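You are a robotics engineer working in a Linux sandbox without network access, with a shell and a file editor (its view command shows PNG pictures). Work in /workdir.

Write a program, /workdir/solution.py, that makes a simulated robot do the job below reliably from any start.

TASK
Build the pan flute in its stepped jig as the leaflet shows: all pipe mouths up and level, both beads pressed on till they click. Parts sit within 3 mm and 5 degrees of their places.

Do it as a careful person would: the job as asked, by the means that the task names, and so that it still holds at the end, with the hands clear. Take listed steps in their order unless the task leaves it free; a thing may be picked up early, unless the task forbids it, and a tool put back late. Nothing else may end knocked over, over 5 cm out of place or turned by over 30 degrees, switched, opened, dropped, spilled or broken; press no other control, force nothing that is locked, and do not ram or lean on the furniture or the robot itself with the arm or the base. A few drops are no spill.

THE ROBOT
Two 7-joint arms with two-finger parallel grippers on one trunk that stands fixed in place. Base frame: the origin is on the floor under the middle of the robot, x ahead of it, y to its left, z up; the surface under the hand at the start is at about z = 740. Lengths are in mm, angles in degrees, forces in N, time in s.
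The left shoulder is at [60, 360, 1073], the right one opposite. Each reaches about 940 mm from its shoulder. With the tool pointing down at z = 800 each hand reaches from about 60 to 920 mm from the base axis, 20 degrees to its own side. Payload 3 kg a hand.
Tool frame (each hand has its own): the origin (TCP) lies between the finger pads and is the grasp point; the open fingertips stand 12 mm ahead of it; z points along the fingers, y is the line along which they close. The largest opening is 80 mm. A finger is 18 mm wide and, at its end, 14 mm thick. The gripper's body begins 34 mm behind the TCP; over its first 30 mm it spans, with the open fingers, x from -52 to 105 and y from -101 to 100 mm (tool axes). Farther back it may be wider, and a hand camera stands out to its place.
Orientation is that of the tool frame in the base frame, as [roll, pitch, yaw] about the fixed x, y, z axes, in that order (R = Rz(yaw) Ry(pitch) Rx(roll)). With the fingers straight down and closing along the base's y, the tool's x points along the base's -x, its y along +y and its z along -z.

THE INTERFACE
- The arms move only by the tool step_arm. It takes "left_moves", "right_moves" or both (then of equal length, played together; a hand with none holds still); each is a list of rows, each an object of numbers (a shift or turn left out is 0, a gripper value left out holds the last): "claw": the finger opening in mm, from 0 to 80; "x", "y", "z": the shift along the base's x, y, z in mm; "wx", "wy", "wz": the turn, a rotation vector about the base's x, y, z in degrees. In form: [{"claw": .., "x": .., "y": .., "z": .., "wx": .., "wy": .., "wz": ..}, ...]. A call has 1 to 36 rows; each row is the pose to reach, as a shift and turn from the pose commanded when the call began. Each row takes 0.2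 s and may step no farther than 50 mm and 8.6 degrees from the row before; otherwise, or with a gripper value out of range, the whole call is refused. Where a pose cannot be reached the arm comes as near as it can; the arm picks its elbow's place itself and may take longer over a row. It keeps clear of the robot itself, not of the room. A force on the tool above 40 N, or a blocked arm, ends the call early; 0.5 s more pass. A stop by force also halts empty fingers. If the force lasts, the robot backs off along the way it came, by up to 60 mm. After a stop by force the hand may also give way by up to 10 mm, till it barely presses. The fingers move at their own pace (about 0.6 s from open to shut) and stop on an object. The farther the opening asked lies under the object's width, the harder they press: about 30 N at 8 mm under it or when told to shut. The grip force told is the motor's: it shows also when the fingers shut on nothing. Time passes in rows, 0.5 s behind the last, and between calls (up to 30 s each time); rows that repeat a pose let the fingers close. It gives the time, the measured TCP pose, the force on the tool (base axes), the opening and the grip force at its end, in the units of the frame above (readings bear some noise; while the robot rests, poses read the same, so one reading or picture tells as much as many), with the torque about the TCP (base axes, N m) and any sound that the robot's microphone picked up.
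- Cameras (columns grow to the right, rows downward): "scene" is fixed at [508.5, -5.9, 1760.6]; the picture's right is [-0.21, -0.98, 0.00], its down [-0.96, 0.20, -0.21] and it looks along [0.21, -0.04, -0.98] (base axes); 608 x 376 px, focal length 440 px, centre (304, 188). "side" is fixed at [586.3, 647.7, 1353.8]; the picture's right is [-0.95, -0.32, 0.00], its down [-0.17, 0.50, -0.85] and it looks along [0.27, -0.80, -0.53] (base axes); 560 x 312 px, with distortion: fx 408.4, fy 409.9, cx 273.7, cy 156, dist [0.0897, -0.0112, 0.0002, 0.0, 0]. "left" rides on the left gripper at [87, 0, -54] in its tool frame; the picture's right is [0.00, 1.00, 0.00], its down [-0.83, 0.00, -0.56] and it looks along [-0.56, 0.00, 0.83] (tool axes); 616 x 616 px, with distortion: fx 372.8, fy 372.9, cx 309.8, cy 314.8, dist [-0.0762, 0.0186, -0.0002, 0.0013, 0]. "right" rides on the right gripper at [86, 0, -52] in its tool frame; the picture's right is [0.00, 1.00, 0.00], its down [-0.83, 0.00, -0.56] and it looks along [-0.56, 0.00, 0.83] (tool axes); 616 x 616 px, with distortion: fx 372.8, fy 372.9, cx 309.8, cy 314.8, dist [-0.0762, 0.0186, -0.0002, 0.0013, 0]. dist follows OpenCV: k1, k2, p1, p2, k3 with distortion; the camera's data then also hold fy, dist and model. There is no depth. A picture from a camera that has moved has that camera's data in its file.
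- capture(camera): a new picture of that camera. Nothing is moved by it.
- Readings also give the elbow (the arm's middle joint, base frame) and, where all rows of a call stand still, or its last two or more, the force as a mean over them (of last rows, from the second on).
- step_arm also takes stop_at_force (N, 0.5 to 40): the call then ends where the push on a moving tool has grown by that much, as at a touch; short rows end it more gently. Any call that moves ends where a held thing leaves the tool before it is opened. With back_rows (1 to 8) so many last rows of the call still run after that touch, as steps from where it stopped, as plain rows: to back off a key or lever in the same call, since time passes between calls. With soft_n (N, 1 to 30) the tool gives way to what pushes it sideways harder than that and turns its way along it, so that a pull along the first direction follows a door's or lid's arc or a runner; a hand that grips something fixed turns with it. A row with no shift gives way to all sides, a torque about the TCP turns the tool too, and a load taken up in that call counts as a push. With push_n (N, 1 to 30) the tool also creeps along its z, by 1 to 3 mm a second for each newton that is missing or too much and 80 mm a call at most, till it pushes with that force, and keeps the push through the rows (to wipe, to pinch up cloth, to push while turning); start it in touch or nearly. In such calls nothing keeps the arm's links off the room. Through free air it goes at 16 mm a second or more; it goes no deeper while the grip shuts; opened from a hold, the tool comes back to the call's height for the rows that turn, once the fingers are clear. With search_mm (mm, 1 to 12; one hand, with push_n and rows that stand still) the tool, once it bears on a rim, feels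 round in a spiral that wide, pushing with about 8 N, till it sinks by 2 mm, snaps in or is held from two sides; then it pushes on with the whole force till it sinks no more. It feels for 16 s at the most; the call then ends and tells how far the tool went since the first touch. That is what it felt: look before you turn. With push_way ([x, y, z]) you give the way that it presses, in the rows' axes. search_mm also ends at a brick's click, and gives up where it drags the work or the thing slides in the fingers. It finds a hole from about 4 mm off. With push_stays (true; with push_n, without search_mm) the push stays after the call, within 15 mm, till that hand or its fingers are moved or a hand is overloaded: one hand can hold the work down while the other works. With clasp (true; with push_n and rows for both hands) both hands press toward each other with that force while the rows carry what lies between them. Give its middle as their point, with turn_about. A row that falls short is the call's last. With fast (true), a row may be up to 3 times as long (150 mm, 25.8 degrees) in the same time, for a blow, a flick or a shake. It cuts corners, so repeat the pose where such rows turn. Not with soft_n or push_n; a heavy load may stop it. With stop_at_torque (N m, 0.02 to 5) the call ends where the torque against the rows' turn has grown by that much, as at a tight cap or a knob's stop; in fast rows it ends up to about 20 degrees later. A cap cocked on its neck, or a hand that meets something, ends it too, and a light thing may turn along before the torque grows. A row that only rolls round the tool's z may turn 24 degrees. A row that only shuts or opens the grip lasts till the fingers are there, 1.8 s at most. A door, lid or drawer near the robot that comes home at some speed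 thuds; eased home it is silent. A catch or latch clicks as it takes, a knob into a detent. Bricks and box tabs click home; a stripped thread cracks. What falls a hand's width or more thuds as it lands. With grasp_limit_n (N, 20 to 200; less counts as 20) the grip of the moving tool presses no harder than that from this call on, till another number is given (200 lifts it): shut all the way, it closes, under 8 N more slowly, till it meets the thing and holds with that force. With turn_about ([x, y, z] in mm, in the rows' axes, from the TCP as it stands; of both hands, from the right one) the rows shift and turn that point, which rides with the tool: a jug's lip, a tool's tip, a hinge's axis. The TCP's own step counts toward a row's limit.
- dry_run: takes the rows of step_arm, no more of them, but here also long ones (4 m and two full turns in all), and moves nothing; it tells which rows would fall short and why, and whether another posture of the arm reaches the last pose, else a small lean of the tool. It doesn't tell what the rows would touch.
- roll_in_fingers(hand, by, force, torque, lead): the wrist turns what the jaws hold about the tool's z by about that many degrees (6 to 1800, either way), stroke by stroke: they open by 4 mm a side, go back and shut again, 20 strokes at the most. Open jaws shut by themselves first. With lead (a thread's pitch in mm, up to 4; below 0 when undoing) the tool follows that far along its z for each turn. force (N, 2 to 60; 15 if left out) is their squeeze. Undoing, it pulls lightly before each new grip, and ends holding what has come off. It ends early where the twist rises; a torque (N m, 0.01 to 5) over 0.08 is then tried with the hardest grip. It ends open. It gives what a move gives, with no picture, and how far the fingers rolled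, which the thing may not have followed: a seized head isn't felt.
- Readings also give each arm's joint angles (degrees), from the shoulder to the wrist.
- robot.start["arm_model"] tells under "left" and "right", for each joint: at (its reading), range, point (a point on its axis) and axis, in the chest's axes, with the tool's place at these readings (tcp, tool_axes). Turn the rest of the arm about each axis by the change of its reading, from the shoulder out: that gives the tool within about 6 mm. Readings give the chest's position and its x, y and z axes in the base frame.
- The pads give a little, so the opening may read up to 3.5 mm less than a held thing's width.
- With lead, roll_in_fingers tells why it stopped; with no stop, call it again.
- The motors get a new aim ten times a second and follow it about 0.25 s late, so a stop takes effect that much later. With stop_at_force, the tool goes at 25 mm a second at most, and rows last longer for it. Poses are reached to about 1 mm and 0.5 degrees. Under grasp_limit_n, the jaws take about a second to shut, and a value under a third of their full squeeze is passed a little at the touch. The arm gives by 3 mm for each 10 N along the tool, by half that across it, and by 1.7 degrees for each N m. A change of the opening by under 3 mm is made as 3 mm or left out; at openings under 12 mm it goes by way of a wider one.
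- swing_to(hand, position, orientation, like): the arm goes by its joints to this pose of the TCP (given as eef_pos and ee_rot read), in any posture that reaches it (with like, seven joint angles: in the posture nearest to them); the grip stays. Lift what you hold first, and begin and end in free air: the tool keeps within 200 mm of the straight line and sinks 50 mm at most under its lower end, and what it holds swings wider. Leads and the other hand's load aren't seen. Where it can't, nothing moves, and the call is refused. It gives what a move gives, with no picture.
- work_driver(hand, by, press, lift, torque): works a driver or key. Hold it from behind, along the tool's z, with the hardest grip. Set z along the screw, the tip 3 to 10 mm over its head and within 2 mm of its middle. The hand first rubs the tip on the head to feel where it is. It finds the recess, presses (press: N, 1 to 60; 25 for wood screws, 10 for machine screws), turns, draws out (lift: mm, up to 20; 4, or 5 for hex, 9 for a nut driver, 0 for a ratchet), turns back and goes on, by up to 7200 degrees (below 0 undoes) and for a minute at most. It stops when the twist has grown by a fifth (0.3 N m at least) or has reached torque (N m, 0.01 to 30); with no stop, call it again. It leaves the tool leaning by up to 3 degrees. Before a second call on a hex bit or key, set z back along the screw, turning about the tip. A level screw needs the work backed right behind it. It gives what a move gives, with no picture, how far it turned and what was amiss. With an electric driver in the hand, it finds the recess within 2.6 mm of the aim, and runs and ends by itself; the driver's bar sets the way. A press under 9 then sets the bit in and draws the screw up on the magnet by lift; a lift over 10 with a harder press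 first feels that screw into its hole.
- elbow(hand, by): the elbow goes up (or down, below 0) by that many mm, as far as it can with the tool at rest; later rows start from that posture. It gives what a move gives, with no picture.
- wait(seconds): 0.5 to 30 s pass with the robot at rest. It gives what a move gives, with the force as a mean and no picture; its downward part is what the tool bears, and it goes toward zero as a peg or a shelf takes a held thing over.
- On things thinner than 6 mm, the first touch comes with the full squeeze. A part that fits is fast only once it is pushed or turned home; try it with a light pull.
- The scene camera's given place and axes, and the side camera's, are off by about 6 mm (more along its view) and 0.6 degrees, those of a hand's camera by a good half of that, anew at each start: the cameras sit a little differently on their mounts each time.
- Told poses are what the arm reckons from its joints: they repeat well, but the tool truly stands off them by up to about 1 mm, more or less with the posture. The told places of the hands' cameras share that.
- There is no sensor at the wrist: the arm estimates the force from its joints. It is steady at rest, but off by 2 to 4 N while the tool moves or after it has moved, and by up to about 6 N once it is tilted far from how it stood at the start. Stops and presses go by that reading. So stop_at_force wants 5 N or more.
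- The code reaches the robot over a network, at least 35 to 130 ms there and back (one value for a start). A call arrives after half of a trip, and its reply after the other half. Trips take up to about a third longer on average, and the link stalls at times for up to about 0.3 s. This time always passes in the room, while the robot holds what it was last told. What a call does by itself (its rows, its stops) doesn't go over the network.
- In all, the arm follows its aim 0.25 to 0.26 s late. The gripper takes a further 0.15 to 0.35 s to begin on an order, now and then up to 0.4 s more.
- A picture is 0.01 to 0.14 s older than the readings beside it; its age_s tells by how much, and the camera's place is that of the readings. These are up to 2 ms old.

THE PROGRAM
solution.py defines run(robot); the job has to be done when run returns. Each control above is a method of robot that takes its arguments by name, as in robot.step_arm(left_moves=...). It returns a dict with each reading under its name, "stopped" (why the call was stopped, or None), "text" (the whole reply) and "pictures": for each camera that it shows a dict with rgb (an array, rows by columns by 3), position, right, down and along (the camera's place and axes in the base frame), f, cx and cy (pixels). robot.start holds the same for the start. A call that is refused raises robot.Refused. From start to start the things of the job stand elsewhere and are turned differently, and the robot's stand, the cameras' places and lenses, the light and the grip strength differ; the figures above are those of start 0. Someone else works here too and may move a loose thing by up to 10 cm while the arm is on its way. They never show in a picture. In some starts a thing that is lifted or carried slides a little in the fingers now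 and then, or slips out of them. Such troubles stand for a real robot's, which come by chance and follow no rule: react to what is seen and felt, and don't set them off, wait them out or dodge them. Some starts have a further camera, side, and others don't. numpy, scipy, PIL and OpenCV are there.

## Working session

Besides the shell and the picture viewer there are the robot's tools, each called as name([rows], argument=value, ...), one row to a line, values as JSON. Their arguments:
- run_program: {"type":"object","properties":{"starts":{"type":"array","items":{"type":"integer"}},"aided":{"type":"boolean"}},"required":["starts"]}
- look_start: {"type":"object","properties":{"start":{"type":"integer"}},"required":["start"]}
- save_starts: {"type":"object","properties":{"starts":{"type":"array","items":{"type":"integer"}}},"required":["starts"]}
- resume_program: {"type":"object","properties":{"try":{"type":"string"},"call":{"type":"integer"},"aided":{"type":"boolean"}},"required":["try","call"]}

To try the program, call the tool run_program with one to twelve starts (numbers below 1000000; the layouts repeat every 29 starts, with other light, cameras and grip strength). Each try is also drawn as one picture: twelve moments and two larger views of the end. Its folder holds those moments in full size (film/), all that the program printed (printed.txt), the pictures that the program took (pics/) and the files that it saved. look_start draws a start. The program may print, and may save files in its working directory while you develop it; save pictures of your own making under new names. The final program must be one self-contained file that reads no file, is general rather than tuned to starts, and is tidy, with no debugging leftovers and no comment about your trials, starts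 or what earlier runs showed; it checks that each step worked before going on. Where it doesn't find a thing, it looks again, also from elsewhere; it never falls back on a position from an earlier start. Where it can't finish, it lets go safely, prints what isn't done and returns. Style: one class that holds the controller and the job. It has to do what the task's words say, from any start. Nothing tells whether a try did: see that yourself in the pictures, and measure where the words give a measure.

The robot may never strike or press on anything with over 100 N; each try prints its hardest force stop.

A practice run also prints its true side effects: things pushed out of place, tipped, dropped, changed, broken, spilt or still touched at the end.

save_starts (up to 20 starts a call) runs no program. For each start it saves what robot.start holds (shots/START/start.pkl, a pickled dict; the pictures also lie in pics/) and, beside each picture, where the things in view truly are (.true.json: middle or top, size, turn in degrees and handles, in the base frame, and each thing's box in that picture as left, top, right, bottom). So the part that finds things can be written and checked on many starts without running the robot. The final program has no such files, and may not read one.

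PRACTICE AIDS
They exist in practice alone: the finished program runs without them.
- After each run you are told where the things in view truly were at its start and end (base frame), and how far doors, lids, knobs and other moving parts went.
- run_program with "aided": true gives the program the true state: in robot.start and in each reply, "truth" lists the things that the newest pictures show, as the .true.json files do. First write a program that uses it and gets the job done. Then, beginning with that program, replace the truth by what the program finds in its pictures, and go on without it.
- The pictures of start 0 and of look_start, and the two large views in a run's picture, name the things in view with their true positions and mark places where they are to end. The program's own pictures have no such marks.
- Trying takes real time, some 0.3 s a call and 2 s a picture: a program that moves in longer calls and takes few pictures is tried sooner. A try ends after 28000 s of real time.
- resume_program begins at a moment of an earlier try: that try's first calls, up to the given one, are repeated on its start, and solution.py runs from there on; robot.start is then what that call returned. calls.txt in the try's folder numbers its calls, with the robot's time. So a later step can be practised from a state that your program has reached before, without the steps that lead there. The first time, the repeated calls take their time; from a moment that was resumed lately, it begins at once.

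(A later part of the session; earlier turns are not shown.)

```bash
cd /workdir; cat dev/src/30_edges.py dev/src/40_search.py dev/src/50_arm.py
```

```text
# ---------------------------------------------------------------- fitting shapes to pictures

NUDGES = [from_twist(0.01 * axis) for axis in np.eye(6)]


def make_view(picture):
    """A picture with its lens, its told place and its gradients."""
    axes = Rotation.from_matrix(np.array([picture['right'], picture['down'], picture['along']]).T).as_matrix()
    rgb = np.asarray(picture['rgb'], np.float32)
    smooth = cv2.GaussianBlur(rgb - 45 * np.exp(-rgb / 35), (0, 0), 0.7)     # with the shadows brightened
    return SimpleNamespace(
        rgb=rgb, pose=frame(picture['position'], axes), solids=[], tint=None,
        focal=np.array([picture['f'], picture.get('fy', picture['f'])]),
        centre=np.array([picture['cx'], picture['cy']]), dist=np.array(picture.get('dist', np.zeros(5)), float),
        along_u=cv2.Scharr(smooth, -1, 1, 0, scale=1 / 32), along_v=cv2.Scharr(smooth, -1, 0, 1, scale=1 / 32))


def project(view, points):
    """Pixels of points in the base frame; those behind or far beside the camera land outside the picture."""
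    local = (points - view.pose[:3, 3]) @ view.pose[:3, :3]
    x, y = local[..., 0] / np.maximum(local[..., 2], 1e-3), local[..., 1] / np.maximum(local[..., 2], 1e-3)
    r2 = np.minimum(x * x + y * y, 2.5)
    k1, k2, p1, p2, k3 = view.dist
    radial = 1 + r2 * (k1 + r2 * (k2 + r2 * k3))
    bent = np.stack([x * radial + 2 * p1 * x * y + p2 * (r2 + 2 * x * x),
                     y * radial + p1 * (r2 + 2 * y * y) + 2 * p2 * x * y], -1)
    return np.where((r2 < 2.5)[..., None], bent * view.focal + view.centre, -1e3)


def in_picture(view, pixels, border=4):
    return ((pixels > border) & (pixels < np.array(view.rgb.shape[1::-1]) - 1 - border)).all(-1)


def sample(image, pixels):
    return cv2.remap(image, pixels.astype(np.float32), None, cv2.INTER_LINEAR, borderMode=cv2.BORDER_REPLICATE)


def outline(shape, eye):
    """The shape's edge samples as seen from the eye (in the shape's frame), with the flanks of its round parts."""
    rows = [shape.edges]
    for x, y, radius, z0, z1 in shape.flanks:
        way = eye[:2] - (x, y)
        if np.hypot(*way) > 1.3 * radius:
            for side in (-1, 1):
                angle = np.arctan2(way[1], way[0]) + side * np.arccos(radius / np.hypot(*way))
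                out = np.array([np.cos(angle), np.sin(angle), 0])
                foot = (x, y, 0) + radius * out
                rows.append(line(foot + (0, 0, z0), foot + (0, 0, z1), out, spacing=shape.spacing))
    edges = np.concatenate(rows)
    sight = unit(eye - edges[:, :3])
    return edges[(sight * edges[:, 9:12]).sum(1) >= edges[:, 12]]


def edge_evidence(view, shape, pose, pivot, others, spread):
    """Looks across each visible edge of the shape for steps in colour, as far as the pose may be off."""
    eye = view.pose[:3, 3]
    edges = outline(shape, place(inverse(pose), eye))
    points = place(pose, edges[:, :3])
    pixels = project(view, points)
    tangent = project(view, place(pose, edges[:, :3] + 0.1 * edges[:, 3:6])) - pixels
    seen = in_picture(view, pixels) & (norm(tangent, axis=1) > 5 / norm(points - eye, axis=1))
    seen[seen] = ~hidden(moved(shape.solids, pose) + others + view.solids,
                         place(pose, edges[seen, :3] + edges[seen, 6:9]), eye)
    if seen.sum() < 4:
        return None
    edges, pixels, tangent = edges[seen], pixels[seen], unit(tangent[seen])
    normal = tangent[:, ::-1] * (1, -1)
    nudged = np.stack([place(pose @ pivot @ step @ inverse(pivot), edges[:, :3]) for step in NUDGES], 1)
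    slope = ((project(view, nudged) - pixels[:, None]) * normal[:, None]).sum(2) / 0.01
    reach = int(np.clip(2.5 * norm(slope * spread, axis=1).max() + 4, 5, 60))
    steps = np.arange(-reach, reach + 0.25, 0.5)
    track = pixels[:, None] + steps[None, :, None] * normal[:, None]
    du, dv = (sum(sample(g, track + k * tangent[:, None]) for k in (-1.2, 0, 1.2)) / 3
              for g in (view.along_u, view.along_v))
    across = norm(du * normal[:, :1, None] + dv * normal[:, 1:, None], axis=2)
    askew = norm(du * tangent[:, :1, None] + dv * tangent[:, 1:, None], axis=2)
    before, here, after = across[:, :-2], across[:, 1:-1], across[:, 2:]
    clean = np.maximum(here - 1.5 * askew[:, 1:-1] - 1.5, 0)
    strength = np.where((here > before) & (here >= after) & in_picture(view, track[:, 1:-1], 2), clean / (clean + 9), 0)
    shifts = steps[1:-1] + 0.25 * (after - before) / np.maximum(2 * here - before - after, 1e-6)
    best = np.argsort(-strength, axis=1)[:, :8]
    pad = ((0, 0), (0, 8 - best.shape[1]))
    return SimpleNamespace(slope=slope, shifts=np.pad(np.take_along_axis(shifts, best, 1), pad),
                           strength=np.pad(np.take_along_axis(strength, best, 1), pad))


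def settle(evidence, twist, prior, spread, widths):
    """Pulls the edges onto the nearest colour steps. Gives the twist, its score and its information matrix."""
    slope, shifts, strength = evidence
    for width in widths:
        miss = shifts - (slope @ twist)[:, None]
        pull = strength * np.exp(-0.5 * (miss / width) ** 2)
        total = pull.sum(1)
        weight = total / (total + 0.15) * strength.max(1) / (EDGE_NOISE ** 2 + 0.3 * width ** 2)
        information = slope.T @ (slope * weight[:, None])
        aim = (pull * miss).sum(1) / (total + 1e-9)
        twist = twist + np.linalg.solve(information + np.diag(spread ** -2.0),
                                        slope.T @ (weight * aim) + (prior - twist) / spread ** 2)
    return twist, pull.max(1).sum() - 0.5 * (((twist - prior) / spread) ** 2).sum(), information


def fit(views, shape, guess, spread, others=(), pivot=np.eye(4)):
    """The pose near the guess at which the shape's edges match best, the share of them that are seen there (support)
    and their count. spread: how far the guess may be off, in mm and degrees in the pivot's frame."""
    spread, others, pose = np.array(spread, float), list(others), guess
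    result = SimpleNamespace(pose=guess, support=0.0, count=0, information=np.zeros((6, 6)))
    for stage in range(3):
        found = [edge_evidence(v, shape, pose, pivot, others, spread * (stage == 0)) for v in views]
        found = [e for e in found if e is not None]
        if not found:
            return result
        evidence = [np.concatenate([getattr(e, key) for e in found]) for key in ('slope', 'shifts', 'strength')]
        slope, shifts, strength = evidence
        prior = to_twist(inverse(pose @ pivot) @ guess @ pivot)
        if stage == 0:
            width = np.clip(np.sqrt(((slope * spread) ** 2).sum(1).mean()) / 5, 1.0, 3.0)
            misses = shifts[:, None] - np.arange(-64, 65)[:, None]
            table = (strength[:, None] * np.exp(-0.5 * (misses / width) ** 2)).max(2)
            trials = np.r_[np.zeros((1, 6)), np.random.default_rng(0).normal(size=(3000, 6))] * spread
            scores = table[np.arange(len(slope)), np.clip(np.rint(trials @ slope.T).astype(int) + 64, 0, 128)].sum(1)
            starts, widths = trials[np.r_[0, np.argsort(-scores)[:10]]], np.geomspace(1.3 * width, 0.9, 8)
        else:
            starts, widths = np.zeros((1, 6)), np.geomspace(1.2, 0.7, 5)
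        twist, _, information = max((settle(evidence, t, prior, spread, widths) for t in starts), key=lambda r: r[1])
        pose = from_twist(to_twist(pose @ pivot @ from_twist(twist) @ inverse(pivot)))
    hit = (strength * (abs(shifts - (slope @ twist)[:, None]) < 1.2)).max(1)
    support = float(np.minimum(hit / 0.35, 1).mean())
    return SimpleNamespace(pose=pose, support=support, count=len(hit), information=information)


# ---------------------------------------------------------------- searching pictures by colour

def log_colours(rgb):
    logs = np.log(rgb + 8.0)
    return np.stack([logs.mean(-1), logs[..., 0] - logs[..., 1], logs[..., 2] - logs[..., 1]], -1)


def tint(view):
    """The picture's colours against those of the table top in it."""
    if view.tint is None:
        colours = log_colours(cv2.GaussianBlur(view.rgb, (0, 0), 0.8))
        pixels = colours[::4, ::4].reshape(-1, 3)
        pixels = pixels[pixels[:, 0] > np.percentile(pixels[:, 0], 25)]
        wood = np.array([0.31, -0.36])
        for width in (0.12, 0.1, 0.08, 0.06, 0.05, 0.05):
            weight = np.exp(-0.5 * (((pixels[:, 1:] - wood) / width) ** 2).sum(1)) + 1e-12
            wood = weight @ pixels[:, 1:] / weight.sum()
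        view.tint = (colours - np.r_[weight @ pixels[:, 0] / weight.sum(), wood]).astype(np.float32)
    return view.tint


def likeness(colours, name):
    wanted = np.array(COLOURS[name], np.float32)
    return 1 / (1 + (((colours - wanted[:3]) / wanted[3:]) ** 2).sum(-1) / 6) ** 2


def resemblance(views, marks, pose, others):
    """How well the colours at the marks agree with a thing at this pose, up to 1. The first marks have a veto."""
    shares, weights = [], np.array([weight for _, weight, _ in marks])
    for name, _, points in marks:
        points, values = place(pose, points), []
        for view in views:
            pixels = project(view, points)
            seen = in_picture(view, pixels, 1) & ~hidden(others + view.solids, points, view.pose[:3, 3])
            values += list(likeness(sample(tint(view), pixels[None])[0], name)[seen])
        shares.append(np.mean(values) if values else UNSEEN)
    return min(weights @ shares / weights[weights > 0].sum(), 1.5 * shares[0])


def colour_map(views, name, points, others):
    """The mean likeness to the colour at a grid of points, over the views that show them."""
    total, count = 0.0, 0
    for view in views:
        pixels = project(view, points)
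        seen = in_picture(view, pixels, 1)
        seen[seen] = ~hidden(others + view.solids, points[seen], view.pose[:3, 3])
        total, count = total + seen * likeness(sample(tint(view), pixels), name), count + seen
    return np.where(count > 0, total / np.maximum(count, 1), UNSEEN).astype(np.float32)


def table_grid(centre, cells, cell):
    steps = np.arange(-cells, cells + 1) * cell
    return np.stack(np.meshgrid(steps + centre[0], steps + centre[1], [TABLE], indexing='ij'), -1)[:, :, 0]


def search(views, rests, centre, radius, cell, others, count):
    """Slides each rest's marks over the table around the centre. Gives the best as (score, rest, place)."""
    extent = int(max(np.hypot(*points[:, :2].T).max() for rest in rests for _, _, points in rest.marks) / cell) + 2
    ground = table_grid(centre, int(radius / cell) + extent, cell)
    inner = ground[extent:-extent, extent:-extent]
    layer = lru_cache(maxsize=None)(lambda name, z: colour_map(views, name, ground + z * UP, others))
    size, places = len(inner), []
    for rest in rests:
        best, best_yaw = np.full((size, size), -9.0, np.float32), np.zeros((size, size))
        for yaw in rest.yaws:
            score = np.zeros((size, size), np.float32)
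            for name, weight, points in rest.marks:
                cells = np.rint(place(turn('z', yaw), points)[:, :2] / cell).astype(int) + extent
                for (i, j), z in zip(cells, points[:, 2]):
                    score += np.float32(weight / len(points)) * layer(name, round(z))[i:i + size, j:j + size]
            best_yaw[score > best] = yaw
            best = np.maximum(best, score)
        best /= sum(weight for _, weight, _ in rest.marks if weight > 0)
        for _ in range(count):
            at = np.unravel_index(best.argmax(), best.shape)
            places.append((float(best[at]), rest, frame(inner[at]) @ turn('z', best_yaw[at])))
            best[norm(inner - inner[at], axis=-1) < max(16, 0.5 * extent * cell)] = -9
    return sorted(places, key=lambda found: -found[0])[:count]


# ---------------------------------------------------------------- the arm's geometry

TRUNK = box(-200, 130, -200, 200, 0, 1400)
TABLE_TOP = box(0, 2000, -1000, 1000, 0, TABLE)


def tool_axes(yaw, tilt=0.0):
    """Fingers down, camera looking toward yaw; a positive tilt points the fingers that way too."""
    return turn('z', yaw) @ turn('y', -tilt) @ np.diag([-1.0, 1.0, -1.0, 1.0])


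def slant(tools):
    """A cost for how far tool poses are from pointing straight down."""
    return np.where(lean(tools) > 80, (180 - lean(tools)) / 30, np.inf)


def staleness(tools, misses):
    """A cost for tool poses that are like ones that have gone wrong."""
    return sum(5 * (abs((tools - miss)[:, :3] * (40, 40, 40, 1)).max((1, 2)) < 15) for miss in misses)


def chain(arm, joints):
    """For rows of joint angles: each joint's point and axis, and the tool's pose."""
    axes, origin = np.tile(np.eye(3), (len(joints), 1, 1)), np.zeros((len(joints), 3))
    points, ways = [], []
    for k in range(7):
        points.append(axes @ arm.points[k] + origin)
        ways.append(axes @ arm.axes[k])
        cross = np.cross(np.eye(3), arm.axes[k])
        angle = np.radians(joints[:, k] - arm.at[k])[:, None, None]
        axes = axes @ (np.eye(3) + np.sin(angle) * cross + (1 - np.cos(angle)) * cross @ cross)
        origin = points[k] - axes @ arm.points[k]
    link = np.tile(np.eye(4), (len(joints), 1, 1))
    link[:, :3, :3], link[:, :3, 3] = axes, origin
    return np.stack(points, 1), np.stack(ways, 1), link @ arm.tool


def solve_joints(arm, poses):
    """Joint angles with the elbow up for each pose, and a cost of that posture (infinite where out of reach)."""
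    poses = np.reshape(poses, (-1, 4, 4))
    joints = np.tile(REST, (len(poses), 1))
    out = poses[:, :2, 3] - arm.points[0][:2]
    joints[:, 0] = np.degrees(np.arctan2(out[:, 1], out[:, 0])) * arm.axes[0][2]
    _, ways, tool = chain(arm, joints)
    spin = np.arctan2((np.cross(tool[:, :3, 1], poses[:, :3, 1]) * ways[:, 6]).sum(1),
                      (tool[:, :3, 1] * poses[:, :3, 1]).sum(1))
    neutral = arm.limits[6].mean()
    joints[:, 6] = neutral + wrap(np.degrees(spin) - neutral)
    for step in range(22):
        points, ways, tool = chain(arm, joints)
        error = np.c_[poses[:, :3, 3] - tool[:, :3, 3],
                      200 * Rotation.from_matrix(poses[:, :3, :3] @ tool[:, :3, :3].transpose(0, 2, 1)).as_rotvec()]
        jacobian = np.concatenate([np.cross(ways, tool[:, None, :3, 3] - points), 200 * ways], 2)
        drift = np.radians(REST - joints) * (0.1, 0, 0.3, 0, 0.1, 0, 0) * (step < 14)
        wanted = error - (drift[:, None] @ jacobian)[:, 0]
        damping = 4 + 0.05 * (error ** 2).sum(1)[:, None, None]
        square = jacobian.transpose(0, 2, 1) @ jacobian + damping * np.eye(6)
        change = jacobian @ np.linalg.solve(square, wanted[..., None])
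        joints = joints + np.clip(np.degrees(change[..., 0] + drift), -20, 20)
        joints[:, 3] = np.maximum(joints[:, 3], STRETCHED)
    room = np.minimum(joints - arm.limits[:, 0], arm.limits[:, 1] - joints)
    room[:, 3] = arm.limits[3, 1] - joints[:, 3]
    cost = (np.maximum(35 - room, 0) ** 2).sum(1) / 200 + np.maximum(62 - joints[:, 3], 0) ** 2 / 150
    cost += (joints[:, 4] / 80) ** 2 + ((joints[:, 6] - neutral) / 250) ** 2
    return joints, np.where((norm(error, axis=1) < 0.5) & (room.min(1) > 6), cost, np.inf)


def link_gap(arm, joints, solids):
    """The least distance from the middle of the arm's links to the solids. The arm minds the trunk by itself."""
    knots = chain(arm, joints[None])[0][0, [1, 3, 5, 6]]
    points = np.concatenate([np.linspace(a, b, n) for a, b, n in zip(knots, knots[1:], (6, 10, 3))])
    return gap_to([s for s in solids if s is not TRUNK], points, 100)


@lru_cache(maxsize=None)
def hand_skin(gap):
    """Points on the fingers, and on the rest of the hand."""
    solids = hand_solids(gap)
    return skin(solids[:6], 5.0), np.r_[skin(solids[6:-2], 11.0), skin(solids[-2:], 16.0)]


@lru_cache(maxsize=None)
def hand_corners(gap):
    return skin(hand_solids(gap), 300.0)


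def bounds(solids):
    poses = np.array([s.pose for s in solids])
    return poses[:, :3, 3], (abs(poses[:, :3, :3]) @ np.array([s.half for s in solids])[..., None])[..., 0]


def gap_to(solids, points, far=30.0):
    """The least distance between the points and the solids, if under far."""
    if not solids:
        return far
    middles, spans = bounds(solids)
    apart = np.maximum(middles - spans - points.max(0), points.min(0) - middles - spans).max(1)
    for k in np.argsort(apart):
        if apart[k] >= far:
            break
        near = points[(abs(points - middles[k]) < spans[k] + max(far, 0)).all(1)]
        if len(near):
            far = min(far, distance_to(solids[k:k + 1], near).min())
    return far


def stretch(arm, poses):
    """A lower limit to the cost of the posture for each tool pose, by how far the wrist is from the shoulder."""
    to_shoulder = arm.points[1] - poses[:, :3, 3] + WRIST_BACK * poses[:, :3, 2]
    along = (to_shoulder * poses[:, :3, 2]).sum(1)
    across = norm(np.cross(to_shoulder, poses[:, :3, 2]), axis=1)
    spare = ARM_SPAN - np.hypot(along, across - WRIST_SIDE)
    return np.where(spare > 0, 5 * np.maximum(1 - spare / 28, 0) ** 3, np.inf)


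def sift(poses, gap, solids):
    """The indices of the tool poses in which the hand is not plainly in collision."""
    keep = np.flatnonzero((poses[:, 2, :3] @ hand_corners(gap).T).min(1) + poses[:, 2, 3] > TABLE + 1.2)
    if not len(keep):
        return keep
    probes = np.r_[hand_corners(gap), hand_skin(gap)[1][::9]]
    points = probes @ poses[keep, :3, :3].transpose(0, 2, 1) + poses[keep, None, :3, 3]
    middles, spans = bounds(solids)
    for k in np.flatnonzero((abs(middles - np.clip(middles, points.min((0, 1)), points.max((0, 1)))) < spans).all(1)):
        near = points[..., 2] < middles[k, 2] + spans[k, 2] + 1.8
        free = np.ones(near.shape, bool)
        free[near] = distance_to(solids[k:k + 1], points[near]) > 1.8
        keep, points = keep[free.all(1)], points[free.all(1)]
    return keep


def crowding(arm, pose, joints, gap, solids, load=None):
    """A cost for how near the hand, its load and the arm come to the solids and the table; infinite at a touch."""
    fingers, body = (place(pose, points) for points in hand_skin(gap))
    cost = 0.0
    for room, least, easy in ((lambda: gap_to(solids, fingers, 6), 1.8, 6),
                              (lambda: min(gap_to(solids, body, 14), body[:, 2].min() - TABLE), 3.5, 14),
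                              (lambda: link_gap(arm, joints, solids), 72, 100),
                              (lambda: 8 if load is None else gap_to(solids, place(pose, load), 8), 2.5, 8)):
        free = room()
        if free < least:
            return np.inf
        cost += 2 * ((easy - free) / (easy - least)) ** 2 * (free < easy)
    return cost


def cheapest(arm, poses, costs, gap, solids, ways=(), bound=np.inf, load=None):
    """The cost and the index of the best pose that the arm reaches freely and can leave along each of the ways,
    if that cost is under the bound."""
    least, best = costs + stretch(arm, poses), None
    order = np.argsort(least)[:(least < bound).sum()]
    points = np.concatenate(hand_skin(gap) + (() if load is None else (load,)))
    steps = [step for way in ways for step in np.linspace(way, 0, int(norm(way) / 8) + 1, endpoint=False)]
    for first in range(0, len(order), 100):
        batch = order[first:first + 100]
        batch = batch[least[batch] < bound - 0.5 * (best is not None)]
        batch = batch[sift(poses[batch], gap, solids)]
        if len(batch):
            joints, posture = solve_joints(arm, np.concatenate([frame(way) @ poses[batch] for way in [0 * UP, *ways]]))
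            totals = costs[batch] + posture.reshape(-1, len(batch)).max(0)
            for k in np.argsort(totals):
                if totals[k] >= bound:
                    break
                total = totals[k] + crowding(arm, poses[batch[k]], joints[k], gap, solids, load)
                if total < bound and all(gap_to(solids, place(poses[batch[k]], points) + step, 4) > 1.8
                                         for step in steps):
                    bound, best = total, batch[k]
    return (np.inf, None) if best is None else (bound, best)


def stroke(arm, start, end, speed):
    """Rows of joint angles that ease from one posture to another."""
    share = np.linspace(0, 1, 40)
    poses = chain(arm, start + share[:, None] * (end - start))[2]
    turned = np.degrees(Rotation.from_matrix(poses[1:, :3, :3] @ poses[:-1, :3, :3].transpose(0, 2, 1)).magnitude())
    effort = np.r_[0, np.cumsum(np.maximum(norm(np.diff(poses[:, :3, 3], axis=0), axis=1) / speed, turned / 8))]
    count = int(effort[-1]) + 3
    pace = np.minimum(np.minimum(np.arange(1, count + 1), np.arange(count, 0, -1)), 3)
    return start + np.interp(np.cumsum(pace) / pace.sum() * effort[-1], effort, share)[:, None] * (end - start)


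def route(arm, start, goal, points, solids, speed):
    """Tool poses from the posture start to the goal that keep the points (tool frame) clear, or None."""
    def room(pose, joints):
        world = place(pose, points)
        return min(gap_to(solids, world), world[:, 2].min() - TABLE, link_gap(arm, joints, solids) - 68)

    def raised(pose, height):
        back = unit((arm.points[0] - pose[:3, 3]) * (1, 1, 0))
        poses = [frame(k * back + max(height - pose[2, 3], 0) * UP) @ pose for k in range(0, 240, 30)]
        joints, costs = solve_joints(arm, poses)
        return joints[np.argmin(costs + np.arange(len(poses)))]

    here, end = chain(arm, start[None])[2][0], solve_joints(arm, goal)[0][0]
    ends = [(here, room(here, start)), (goal, room(goal, end))]
    best, best_margin = None, -np.inf
    for lift in (None, 0, 40, 90, 150, 220, 300):
        vias = [] if lift is None else [raised(pose, max(here[2, 3], goal[2, 3]) + lift) for pose in (here, goal)]
        knots = [start] + vias + [end]
        legs = [stroke(arm, a, b, speed) for a, b in zip(knots, knots[1:]) if abs(a - b).max() > 0.05]
        path = np.concatenate(legs + [[end]])
        fine = np.linspace(np.r_[[start], path[:-1]], path, 4)[1:].reshape(-1, 7)
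        margin = np.inf
        for pose, joints in zip(chain(arm, fine)[2], fine):
            wanted = min([25] + [free + 0.2 * norm(pose[:3, 3] - at[:3, 3]) for at, free in ends])
            free = room(pose, joints)
            margin = min(margin, free - wanted if free > min(3, wanted - 1.5) else -np.inf)
            if margin <= best_margin:
                break
        if margin > best_margin:
            best, best_margin = path, margin
        if best_margin > -2.5:
            break
    return None if best is None else chain(arm, best)[2]


def make_arm(start, name):
    model = start['arm_model'][name]
    chest = frame(start['chest position'], np.array(start['chest axes']).T)
    tool = frame(model['tcp'], Rotation.from_matrix(np.array(model['tool_axes']).T).as_matrix())
    return SimpleNamespace(name=name, at=np.array(model['at']), limits=np.array(model['range']), tool=chest @ tool,
                           points=place(chest, model['point']), axes=unit(np.array(model['axis']) @ chest[:3, :3].T),
                           mount=np.eye(4), calibrated=False, jig=None, parked=False, held=None, grip=None, anchor=None,
                           origin=None, width=0)
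```

```bash
cd /workdir; cat dev/src/60_parts.py; sed -n 1,330p dev/src/70_job.py
```

```text
# ---------------------------------------------------------------- the parts and how they are held

def resting(shape, roll=0.0, pitch=0.0, base=0.0):
    """The pose of a shape tipped about x and y, with its middle over the origin and its lowest point at the base."""
    pose = turn('y', pitch) @ turn('x', roll) @ frame(-shape.middle)
    return shift(z=base - place(pose, skin(shape.solids, 3.0))[:, 2].min()) @ pose


def make_rest(pose, marks, yaws, loose=False):
    """A way that a thing may lie, with its marks above the table and the headings at which to search for it.
    A loose rest also stands for the heights and slopes near its own."""
    marks = [(name, weight, place(pose, points)) for name, weight, points in marks]
    if lean(pose) > 1:
        for _, _, points in marks:
            points[:, 2] = np.maximum(4 * np.round(points[:, 2] / 4), 0)
    return SimpleNamespace(pose=pose, marks=marks, yaws=yaws, loose=loose)


def make_thing(name, shape, rests, kind=None, alike=(), **more):
    """rests: the usual one first; alike: poses, in the thing's own frame, that its colours cannot tell from its own."""
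    return SimpleNamespace(name=name, shape=shape, rests=rests, kind=kind, alike=list(alike),
                           pose=None, lost=True, **more)


def make_fixture(name, shape, yaws):
    return make_thing(name, shape, [make_rest(np.eye(4), shape.marks, yaws)])


def make_hold(cost, pose, width, exact=True, rolls=(0,), reach=0.0):
    """A way to hold a part: the tool's pose in the part's frame. Only an exact hold will do for seating it.
    The tool may come rolled about a point between the pads, where the part rights itself as they close."""
    return SimpleNamespace(cost=cost, pose=pose, width=width, exact=exact, roll_costs=(np.array(rolls) / 6) ** 2,
                           rolls=np.array([shift(z=reach) @ turn('x', roll) @ shift(z=-reach) for roll in rolls]))


def bar_holds(pegged):
    holds = []
    for tilt in range(-48, 49, 8):
        tips = 12 * np.cos(np.radians(tilt)) + 9 * abs(np.sin(np.radians(tilt))) + 2
        for x in (0, -21, 21, -42, 42, -58, 58, -78, 78, -96, 96):
            cost = ((x - 21) / 35) ** 2 + max(tilt, 0) / 16
            holds.append(make_hold(cost, shift(x, 0, tips) @ tool_axes(0, tilt), 28, abs(x) < 60))
        for x in (-31.5, 31.5, -73.5, 73.5):
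            holds += [make_hold((x / 35) ** 2, shift(x, 8, 7) @ turn('x', -90) @ tool_axes(yaw, tilt), 14, False)
                      for yaw in (0, 180)]
        if pegged:
            holds += [make_hold(3, shift(PEGS[1], 0, COLLAR + tips) @ tool_axes(yaw, tilt), 7, False)
                      for yaw in range(0, 360, 15)]
    return holds


def round_holds(width, stations, pad_points, rolls=(0,)):
    """Holds across a round part, with a station (cost, height) of its axis at a point (cost, x, z) between the pads."""
    return [make_hold(cost + more, shift(z=height) @ tool_axes(0, tilt) @ shift(-x, 0, -z), width, True, rolls, z)
            for cost, height in stations for more, x, z in pad_points for tilt in range(-176, 177, 8)]


def make_part(name, kind, step, shape, rests, alike, seat, entry, holds, stands):
    """step: its number in the leaflet; seat: its place in the jig; entry: the height over that where it is free;
    stands: the ways to set it down. Its span runs from its middle to one of its ends."""
    span = {'bar': (104, 0, 0), 'pipe': shape.middle, 'bead': (0, 0, 0)}[kind]
    turns = np.array([turn('z', angle) for angle in range(0, 360, 180 if kind == 'bar' else 10)])
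    return make_thing(name, shape, rests, kind, alike, seat=seat, entry=entry, turns=turns, span=np.array(span),
                      holds=holds, exact_holds=[hold for hold in holds if hold.exact],
                      high_holds=[hold for hold in holds if hold.pose[2, 3] > 2 * shape.middle[2] - 4],
                      stands=[resting(shape, roll) for roll in stands], step=step,
                      toil=0, misses=[], shut_in=False, clicked=False, done=False)


def end_for_end(shape):
    return frame(shape.middle) @ turn('y', 180) @ frame(-shape.middle)


def make_bar(name, step, pegged, height, entry):
    shape, half, whole = bar_shape(pegged), range(0, 180, 2), range(0, 360, 3)
    rests = [make_rest(shift(z=base), shape.marks, half) for base in (0, height)]
    for roll, pitch in [(90, 0), (25, 0), (65, 0)] + [(roll, pitch) for roll in (0, 90) for pitch in (9, 18, 28)]:
        marks = shape.side_marks if roll > 45 else shape.marks
        rests.append(make_rest(resting(shape, roll, pitch), marks, whole, roll + pitch != 90))
    alike = [end_for_end(shape)] * pegged
    return make_part(name, 'bar', step, shape, rests, alike, shift(z=height), entry, bar_holds(pegged), (0, 90))


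def make_pipe(step, x, length, colour):
    shape, foot = pipe_shape(length, colour), MOUTH - length
    rests = [make_rest(shift(z=base), shape.marks, [0]) for base in (5, 0, 12, *(MOUTH - np.array(PIPE_LENGTHS)))]
    rests += [make_rest(resting(shape, 90, 0, base), shape.side_marks, range(0, 180, 4))
              for base in (0, 12, RACK, POST + BAR)]
    rests += [make_rest(resting(shape, roll), shape.side_marks, range(0, 360, 4), True)
              for roll in (82, 74, 66, 57, 48, 38, 26)]
    stations = [(0, length - 25), (0.4, length - 16), (1.8, length - 9), (3, length - 3), (3, length / 2), (6, 16)]
    holds = round_holds(16, stations, [(0, 0, 0), (1.5, 0, 7), (2, -6, 8), (2, 6, 8)])
    return make_part(f'{colour} pipe', 'pipe', step, shape, rests, [end_for_end(shape)], shift(x, 0, foot),
                     POST + BAR + 10 - foot, holds, (0, 90))


def make_bead(name, x):
    shape, top = bead_shape(), POST + COLLAR + BAR
    rests = [make_rest(shift(z=base), shape.marks, [0], True) for base in (0, 12, RACK, POST + BAR, top + 2)]
    alike = [resting(shape, 180)]
    alike += [turn('z', yaw) @ resting(shape, roll) for roll in (90, 130) for yaw in range(0, 360, 24)]
    pad_points = [(0, 0, 7), (0.5, -4, 7.5), (0.5, 4, 7.5), (1.2, -6, 8), (1.2, 6, 8),
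                  (3, 0, 11), (4, -5, 11), (4, 5, 11)]
    holds = round_holds(19, [(0, 8)], pad_points, (0, -5, 5, -10, 10))
    return make_part(name, 'bead', 6, shape, rests, alike, shift(x, 0, top), 22, holds, (0, 102))


def make_parts():
    """The parts in the leaflet's order."""
    return [make_bar('pegged bar', 2, True, POST, 16),
            *map(make_pipe, (3, 3, 3, 4, 4, 4, 4), HOLES, PIPE_LENGTHS, PIPE_COLOURS),
            make_bar('upper bar', 5, False, POST + COLLAR, MOUTH + 10 - POST - COLLAR),
            *map(make_bead, ('first bead', 'second bead'), PEGS)]


def middle(thing, pose=None):
    return place(thing.pose if pose is None else pose, thing.shape.middle)


def grounded(part, pose):
    """The pose, raised if it reaches into the table."""
    return shift(z=max(TABLE - place(pose, skin(part.shape.solids, 12.0))[:, 2].min(), 0)) @ pose


def spine(part, pose):
    return place(pose, np.linspace(-0.9, 0.9, 15)[:, None] * part.span + part.shape.middle)


def apart(part, pose, other):
    """How far the part's ends are apart between two poses, seen from above and whichever way round it lies."""
    return min(norm((spine(part, pose)[::order] - spine(part, other))[:, :2], axis=1).max() for order in (1, -1))


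def moves(part, pose, length, first):
    """The ways to push a part: the point touched, its step, and the motion of the part if nothing is in its way.
    A short part goes in any direction, from the first on. A long one goes lengthwise or sideways, or swings round
    one of its ends."""
    centre, along = middle(part, pose), pose[:3, :3] @ part.span
    if np.hypot(*along[:2]) < 20:
        steps = [place(turn('z', first + angle), (length, 0, 0)) for angle in range(0, 360, 15)]
        return [Move(centre, step, frame(step)) for step in steps]
    found, angle = [], np.degrees(length / (1.8 * np.hypot(*along[:2])))
    for end in (along, -along):
        step, pivot = length * unit(end * (1, 1, 0)), centre - end
        side = np.cross(UP, step)
        found += [Move(pivot, step, frame(step)), Move(centre, side, frame(side))]
        found += [Move(centre + 0.8 * end, s * side, frame(pivot) @ turn('z', s * angle) @ frame(-pivot))
                  for s in (-1, 1)]
    return found


def ease(part, pose, surface, solids):
    """The pose shifted and turned a little, so that the points of the part's surface reach less into the solids."""
    points, centre, size = place(pose, surface), middle(part, pose), norm(part.shape.solids[0].half) / 1.7
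    depths = -distance_to(solids, points)
    points, depths = points[depths > 0], depths[depths > 0]
    normals = (distance_to(solids, points[:, None] + 0.1 * np.eye(3)) + depths[:, None]) / 0.1
    rows = np.c_[normals, np.cross(points - centre, normals) / size] * depths[:, None]
    way = np.linalg.solve(rows.T @ rows + 0.05 * depths.max(initial=0.1) ** 2 * np.eye(6), rows.T @ depths ** 2)
    return frame(centre) @ from_twist(np.r_[way[:3], np.degrees(way[3:] / size)]) @ frame(-centre) @ pose


def outcome(part, before, move, solids):
    """The pose after the move, with the part sinking onto the solids and sliding along them. None if it sticks."""
    surface, pose = skin(part.shape.solids, 6.0), before
    solids = [TABLE_TOP] + [s for s in solids if gap_to([s], place(pose, surface), 50) < 50]
    share = from_twist(to_twist(frame(-move.touch) @ move.motion @ frame(move.touch)) / 8)
    for _ in range(8):
        pose = frame(move.touch - UP) @ share @ frame(-move.touch) @ pose
        for _ in range(3):
            pose = ease(part, pose, surface, solids)
    went = place(pose @ inverse(before), move.touch) - move.touch
    free = went @ move.step > 0.65 * move.step @ move.step and gap_to(solids, place(pose, surface)) > -1.2
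    return pose if free and middle(part, pose)[2] < middle(part, before)[2] + 4 else None


def refit(views, thing, guess, spread, others):
    """Fits a resting thing. spread: mm along the table and upward, and degrees of tipping."""
    along, upward, tipping = spread
    swing = np.degrees(along / max(thing.shape.solids[0].half))
    return fit(views, thing.shape, guess, (along, along, upward, tipping, tipping, swing), others,
               inverse(guess) @ frame(middle(thing, guess)))


def wrong_way_round(views, thing, pose, others):
    """Tells whether the thing is a pipe whose mouth, at this pose, would show brighter than its closed foot."""
    shades = []
    for end in (pose, pose @ end_for_end(thing.shape)) if thing.kind == 'pipe' else ():
        points, values = place(end, ring(2, 2 * thing.shape.middle[2])), []
        for view in views:
            eye, pixels = view.pose[:3, 3], project(view, points)
            if (unit(eye - points[0]) @ end[:3, 2] > 0.42 and in_picture(view, pixels).all()
                    and not hidden(others + view.solids, points, eye).any()):
                values.append(sample(tint(view), pixels[None])[0, :, 0].min())
        shades.append(np.mean(values) if values else DUSK + 0.8 * abs(pose[2, 2]))
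    return bool(shades) and shades[0] > shades[1]


def solve_mount(sightings, jig, jig_spread):
    """The hand camera's true place against its told one, and the jig's pose, from several sightings of the jig."""
    floor = np.diag(np.array([0.4, 0.4, 0.4, 0.08, 0.08, 0.08]) ** 2)
    weights = [np.linalg.cholesky(np.linalg.inv(np.linalg.inv(s.information + 1e-3 * np.eye(6)) + floor)).T
               for s in sightings]

    def misses(x):
        mount, pose = from_twist(x[:6]), jig @ from_twist(x[6:])
        errors = [w @ to_twist(inverse(pose) @ s.told @ mount @ s.seen) for s, w in zip(sightings, weights)]
        return np.concatenate(errors + [x[:6] / (4, 4, 5, 0.4, 0.4, 0.4), x[6:] / jig_spread])

    x = least_squares(misses, np.zeros(12), loss='soft_l1', f_scale=2.5).x
    return from_twist(x[:6]), jig @ from_twist(x[6:])


def upright(pose):
    """The pose set upright on the table."""
    return shift(pose[0, 3], pose[1, 3], TABLE) @ turn('z', heading(pose))


def offset(part, pose, wanted):
    """How far (mm) and by how much (degrees) the part at this pose is off the wanted one."""
    between = inverse(wanted) @ pose
    angle = max(lean(between), abs(wrap(2 * heading(between))) / 2 * (part.kind == 'bar'))
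    return norm(middle(part, pose) - middle(part, wanted)), angle


# ---------------------------------------------------------------- the controller and the job

class FluteBuilder:
    """Drives the two arms and builds the flute. A step that goes wrong raises RuntimeError."""

    def __init__(self, robot):
        self.robot, self.readings = robot, robot.start
        self.arms = [make_arm(robot.start, name) for name in ('left', 'right')]
        for arm in self.arms:
            arm.aim = self.pose(arm)
            arm.camera = inverse(self.pose(arm)) @ make_view(robot.start['pictures'][arm.name]).pose
        self.jig = make_fixture('jig', jig_shape(), range(0, 360, 3))
        self.rack = make_fixture('rack', rack_shape(), range(0, 180, 3))
        self.parts, self.leaflets = make_parts(), []
        self.unseen = [box(250, 1400, -900, 900, TABLE, TABLE + 280)]
        self.ground = self.bare = self.trouble = None
        self.clicks = self.vain_searches = 0

    # ------------------------------------------------------------ what is known

    def pose(self, arm):
        angles = self.readings[f'{arm.name}_ee_rot']
        return frame(self.readings[f'{arm.name}_eef_pos'], Rotation.from_euler('xyz', angles, degrees=True).as_matrix())

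    def gap(self, arm):
        return self.readings[f'{arm.name}_finger_gap']

    def listen(self, reply):
        """Counts the beads that click on, less those that pop off again. Hands the reply on."""
        heard = str(reply.get('heard'))
        self.clicks += heard.count('snap') - heard.count('pop')
        return reply

    def solids(self, *without):
        """The solids of all things whose place is known, but for those named."""
        things = [thing for thing in [self.jig, self.rack] + self.leaflets + self.parts
                  if not thing.lost and not any(thing is other for other in without)]
        return [TRUNK] + [solid for thing in things for solid in moved(thing.shape.solids, thing.pose)]

    def load(self, arm):
        """Points on the held part, in the tool frame."""
        return place(arm.grip, skin(arm.held.shape.solids, 4.0)) if arm.held else None

    def seat_of(self, part):
        return self.jig.pose @ part.seat

    def seated(self, part):
        """Tells whether the part is in its place; a bead may still have to be pressed down."""
        away, angle = offset(part, part.pose, self.seat_of(part))
        if part.kind == 'bead':
            return np.hypot(*(part.pose - self.seat_of(part))[:2, 3]) < 2.5 and away < 6.5 and angle < 15
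        return away < 2.5 and angle < 4

    def possible(self, part, pose, slack):
        """Tells whether the part can rest at this pose: on something, but not in the table, a fixture or its like."""
< truncated lines 281-314 >
...arm.held, part.lost = None, True
                    raise RuntimeError(f'the {part.name} slipped out of the fingers')
            if stopped and not options:
                raise RuntimeError(stopped)
            if stopped:
                return True
        return False

    def glide(self, arm, goal, speed=20.0, **options):
        """Moves the tool on a straight line, by speed mm a row."""
        twist = to_twist(inverse(arm.aim) @ goal)
        count = int(max(norm(twist[:3]) / speed, norm(twist[3:]) / 4)) + 1
        return self.play(arm, [arm.aim @ from_twist(twist * (k + 1) / count) for k in range(count)], **options)

    def rise(self, arm, height, speed=12.0, **options):
        return self.glide(arm, shift(z=height + self.pose(arm)[2, 3] - arm.aim[2, 3]) @ arm.aim, speed, **options)

    def descend(self, arm, goal):
        """Lowers the tool from above to a pose at which it should touch nothing."""
        self.glide(arm, shift(z=arm.aim[2, 3] - goal[2, 3] - 10) @ goal)
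        self.glide(arm, goal, 5, stop_at_force=8)
        if norm(self.pose(arm)[:3, 3] - goal[:3, 3]) > 2.5:
            raise RuntimeError('the hand met something on its way down')

    def set_gap(self, arm, gap):
        self.play(arm, [arm.aim] * 3, claw=gap)

    def travel(self, arm, goal, claw=None):
        """Takes the hand to the goal on a way that is clear of all known things."""
        arm.parked = False
        gap = round(max(self.gap(arm), claw or 0))
        points = np.concatenate(hand_skin(gap) + ((self.load(arm),) if arm.held else ()))
        start = np.array(self.readings[f'{arm.name}_joint angles'])
        path = route(arm, start, goal, points, self.solids(arm.held) + self.unseen, 36 if arm.held else 46)
        if path is None:
            raise RuntimeError('no clear way for the hand')
        error = arm.aim[:3, 3] - chain(arm, start[None])[2][0, :3, 3]
        path[:, :3, 3] += np.linspace(1, 0, len(path))[:, None] * error
        self.play(arm, path, claw)
        if self.readings[f'{arm.name}_elbow'][2] < chain(arm, solve_joints(arm, goal)[0])[0][0, 3, 2] - 40:
            self.readings = self.listen(self.robot.elbow(hand=arm.name, by=300))
        miss = to_twist(inverse(self.pose(arm)) @ goal)
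        arm.aim = self.pose(arm) @ from_twist(np.clip(miss, -SLACK, SLACK))
        if norm(miss[:3]) > 6 or norm(miss[3:]) > 2:
            raise RuntimeError('the hand fell short')

    def park(self, arm):
        if not arm.parked:
            side = np.sign(arm.points[0][1])
            self.travel(arm, shift(400, side * 500, 1190) @ tool_axes(side * 20))
            arm.parked = True

    def use(self, arm):
        """Clears the room for this arm, and has its camera calibrated."""
        self.park(self.arms[arm is self.arms[0]])
        if not arm.calibrated:
            self.calibrate(arm)

    # ------------------------------------------------------------ seeing

    def look(self, arm):
        """A view from the hand's camera; it also serves to check on what the hand holds."""
        view = make_view(self.listen(self.robot.capture(camera=arm.name))['pictures'][arm.name])
        view.told = self.pose(arm) @ arm.camera
        view.pose = view.told @ arm.mount
        view.solids = swollen(moved(hand_solids(self.gap(arm))[:7], self.pose(arm)), 1.0)
        if arm.held:
            self.inspect(arm, view)
            view.solids += swollen(moved(arm.held.shape.solids, arm.held.pose), 1.0)
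        return view

    def view_of(self, arm, point, distance, yaw, tilt, *without):
        """A view of the point from as near to the wanted side as the arm gets, in a list that may be empty.
        Yaw 0 looks away from the shoulder."""
        aside = 0.4 * distance if arm.held else 0
        yaw, eye = yaw + bearing(point - arm.points[0]), place(arm.camera, (aside, -aside / 2, distance))
        options = [(y, t) for y in range(-180, 180, 15) for t in range(-40, 31, 10)]
        poses = np.array([frame(point) @ tool_axes(y, t) @ frame(-eye) for y, t in options])
        screens = self.solids(arm.held, *without)
        costs = [abs(wrap(y - yaw)) / 20 + abs(t - tilt) / 12
                 + 15 * hidden(screens, np.array([point]), (pose @ arm.camera)[:3, 3])[0]
                 for (y, t), pose in zip(options, poses)]
        _, best = cheapest(arm, poses, np.array(costs), 80, self.solids(arm.held) + self.unseen, load=self.load(arm))
        if best is None:
            return []
        self.travel(arm, poses[best], None if arm.held else 80)
        return [self.look(arm)]

    def calibrate(self, arm):
        """Looks at the jig from several sides to learn how the camera sits on the hand. Gives the views."""
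        views, sightings, first = [], [], not any(a.calibrated for a in self.arms)
        known = self.jig.pose
        for yaw, tilt, distance in CALIBRATION_VIEWS:
            centre = place(self.jig.pose, (0, 0, 50))
            for view in self.view_of(arm, centre, distance, yaw, tilt, self.jig, *self.parts):
                views.append(view)
                guesses = [self.jig.pose]
                if first and not sightings:
                    guess = search([view], self.jig.rests, centre, 60, 3.0, [], 1)[0][2]
                    guesses = [guess, guess @ turn('z', 180)]
                found = max((fit([view], self.jig.shape, guess, (5, 5, 5, 0.5, 0.5, 1.5), self.solids(self.jig))
                             for guess in guesses), key=lambda f: f.support)
                if found.support > 0.5 and found.count > 100:
                    sightings.append(SimpleNamespace(told=view.told, seen=inverse(view.pose) @ found.pose,
                                                     information=found.information))
                    spread = (30, 30, 0.4, 0.05, 0.05, 5) if first else (0.7, 0.7, 0.4, 0.05, 0.05, 0.1)
                    arm.mount, self.jig.pose = solve_mount(sightings, upright(found.pose if first else known), spread)
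        if len(sightings) < 3:
            raise RuntimeError('the jig is not in sight')
        for view in views:
            view.pose = view.told @ arm.mount
        arm.calibrated, arm.jig = True, self.jig.pose
        return views

    def spot(self, thing, views, centre, radius, cell, tumbled=False):
        """Searches the views for the thing around the centre, and notes its pose if it is there.
        A thing that may have tumbled is looked for in all its rests, else only in its usual one."""
        others, least = self.solids(thing), 0.2 if thing.kind == 'pipe' else 0.3
        rests = thing.rests if tumbled else thing.rests[:1]
        places = search(views, rests, centre, radius, cell, others, 24) if views else []
        places = [(score, rest, ground @ rest.pose) for score, rest, ground in places
                  if self.possible(thing, ground @ rest.pose, 8 + cell)]
        best = least
        for score, rest, guess in places[:8]:
            spread = (cell, 0.4, 0.1) if not tumbled else (cell, 2.5, 3) if rest.loose else (cell, 0.7, 0.6)
            for alike in [np.eye(4)] + thing.alike * tumbled if score > max(0.3, best) else ():
                found = refit(views, thing, guess @ alike, spread, others)
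                colour = resemblance(views, rest.marks, found.pose @ inverse(rest.pose @ alike), others)
                merit = found.support * colour - 0.01 * spread[2]
                if (found.count >= 20 and found.support > 0.45 and colour > 1.4 * least and merit > best
                        and self.possible(thing, found.pose, 4 + cell / 2)
                        and not wrong_way_round(views, thing, found.pose, others)):
                    best, thing.pose, thing.lost = merit, found.pose, False
        return best > least

    def survey(self, rank):
        """Finds the jig (at the scene camera's guess of this rank), the other things and the bare table."""
        for arm in self.arms:
            self.park(arm)
        view = make_view(self.robot.capture(camera='scene')['pictures']['scene'])
        self.jig.pose, self.jig.lost = search([view], self.jig.rests, (650, 0), 400, 4.0, [], rank + 1)[rank][2], False
        views = self.calibrate(min(self.arms, key=lambda a: norm(a.points[0] - self.jig.pose[:3, 3])))
        centre, self.leaflets, yaws = self.jig.pose[:3, 3], [], range(0, 360, 4)
        for radius in (480, 750):
            leaflet = make_fixture('leaflet', leaflet_shape(), yaws)
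            if self.spot(leaflet, views, centre, radius, 8.0):
                self.leaflets.append(leaflet)
                yaws = heading(leaflet.pose) + np.arange(-28, 29, 4)
        if not self.spot(self.rack, views, centre, 420, 4.0):
            self.seek(self.rack)
        for part in self.parts:
            self.spot(part, views, *((self.rack.pose[:3, 3], 100, 2.0) if part.kind == 'pipe' else (centre, 450, 3.0)))
        self.unseen, self.ground = [], table_grid(centre, 80, CELL)
        wood = cv2.medianBlur(colour_map(views, 'table', self.ground, self.solids()), 5) > 0.35
        self.bare = np.pad((wood | (distance_to(self.solids(), self.ground) < 25))[1:-1, 1:-1], 1)

    def seek(self, thing):
        """Looks for a lost thing from several sides: where it was last, then all round the jig, then from near by."""
        arm, centre, views = self.hands()[0], self.jig.pose[:3, 3], []
        known, tumbled = thing.pose, thing.kind is not None
        last = centre if known is None else upright(known)[:3, 3]
        for point, distance, yaws in ((last, 340, (-50, 50)), (last, 340, (140, -140)), (centre, 480, (-60, 60)),
                                      (centre, 480, (150, -150, 0))):
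            for yaw in yaws:
                views += self.view_of(arm, point + 30 * UP, distance, yaw + 40 * self.vain_searches, -20, self.jig)
            if self.spot(thing, views[-4:], point, distance - 100, 3.0, tumbled):
                point, distance = middle(thing), 280 if arm.held else 170 + max(thing.shape.solids[0].half)
                along = bearing(thing.pose[:3, 2]) - bearing(point - arm.points[0])
                lying = thing.kind == 'pipe' and abs(thing.pose[2, 2]) < 0.7
                sides = ((along + 25, 10), (along + 205, 10)) if lying else ((-70, -10), (70, -10))
                near = [view for yaw, tilt in sides for view in self.view_of(arm, point, distance, yaw, tilt, thing)]
                if self.spot(thing, near + views[-1:], point, 24, 2.0, tumbled):
                    return
                thing.pose, thing.lost = known, True
        self.vain_searches += 1
        raise RuntimeError(f'the {thing.name} is nowhere to be seen')

    def confirm(self, part, view, spread=(2, 0.7, 0.4)):
        """Measures a resting part anew, if the view shows its place. Tells whether it is there; if not, it is lost."""
        found = refit([view], part, part.pose, spread, self.solids(part))
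        if found.count >= 20:
            part.lost = found.support < (0.42 if part.kind == 'bead' else 0.55)
            part.pose = part.pose if part.lost else found.pose
        return not part.lost

    def inspect(self, arm, view):
        """Measures how the held part sits in the fingers, and notes it if it has slid."""
        part, tool, solids = arm.held, self.pose(arm), self.solids(arm.held)
        before, pivot = tool @ arm.anchor, inverse(arm.anchor)
        close = found = fit([view], part.shape, before, (0.7, 0.8, 0.6, 0.7, 0.3, 0.7), solids, pivot)
        best = close.support + 0.04 + 8 / max(close.count, 30)
        for drop in (0,) if close.support > 0.65 else (0, 8, 16, 24, 32):
            slid = fit([view], part.shape, shift(z=-drop) @ before, (4, 1, 4, 1.5, 6, 1.5), solids, pivot)
            if slid.support - 0.002 * drop > best and slid.count > close.count / 2:
                best, found = slid.support - 0.002 * drop, slid
        if found.support < (0.48 if part.kind == 'pipe' else 0.33):
            raise RuntimeError(f'the {part.name} is not in the fingers as it was')
        arm.grip, part.pose = inverse(tool) @ found.pose, found.pose
        if found is not close:
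            arm.anchor = arm.grip

    def sight_jig(self, arm, views):
        """Measures the jig, with what is seated in it, as these views have it."""
        done = [part for part in self.parts if part.done]
        whole = joined([thing.shape for thing in [self.jig] + done], [np.eye(4)] + [part.seat for part in done])
        others = self.solids(self.jig, arm.held, *done)
        found = fit(views, whole, arm.jig, (1.0, 1.0, 0.8, 0.12, 0.12, 0.2), others, shift(z=POST))
        if found.count >= 100 and found.support > 0.55 and norm((found.pose - arm.jig)[:3, 3]) < 4:
            self.jig.pose = found.pose
            for part in done:
                part.pose = self.seat_of(part)

    # ------------------------------------------------------------ planning

    def plan(self, part, holds, goals, entry, start=None, bound=np.inf):
        """A good hand and hold to take the part from the start (or where it is) to one of the goals, or None."""
        start, goals = grounded(part, part.pose) if start is None else start, np.reshape(goals, (-1, 1, 4, 4))
        solids, best, enough = self.solids(part), SimpleNamespace(cost=bound, arm=None), bound
        tools = part.turns @ np.array([hold.pose for hold in holds])[:, None]
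        least = slant(start @ tools).min(1) + slant(goals[0] @ tools).min(1) + [hold.cost for hold in holds]
        for k in np.argsort(least):
            hold, gap = holds[k], holds[k].width + SPARE
            if least[k] >= enough:
                break
            if gap_to(part.shape.solids, place(hold.pose, hand_skin(gap)[1])) < 4:
                continue
            picks = (start @ tools[k, :, None] @ hold.rolls).reshape(-1, 4, 4)
            puts = (goals @ tools[k]).reshape(-1, 4, 4)
            costs = hold.cost + slant(picks) + np.resize(hold.roll_costs, len(picks)) + staleness(picks, part.misses)
            pads, eyes = (picks @ shift(z=6))[:, :3, 3].mean(0), (picks @ self.arms[0].camera)[:, :3, 3]
            costs += 2.5 * hidden(solids, eyes + HOVER * UP, pads) + 1.5 * hidden(solids, eyes, pads)
            for arm in self.hands():
                cost, pick = cheapest(arm, picks, costs + arm.parked + (not arm.calibrated), gap, solids, [HOVER * UP],
                                      best.cost - min((slant(puts) + stretch(arm, puts)).min(), 99))
                if pick is not None:
                    cost, put = cheapest(arm, puts, cost + slant(puts), gap, solids, [entry * UP], best.cost)
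                    if put is not None:
                        enough = (cost + least[k]) / 2
                        best = SimpleNamespace(cost=cost, arm=arm, hold=hold, roll=hold.rolls[pick % len(hold.rolls)],
                                               approach=inverse(start) @ picks[pick])
        return best if best.arm else None
```

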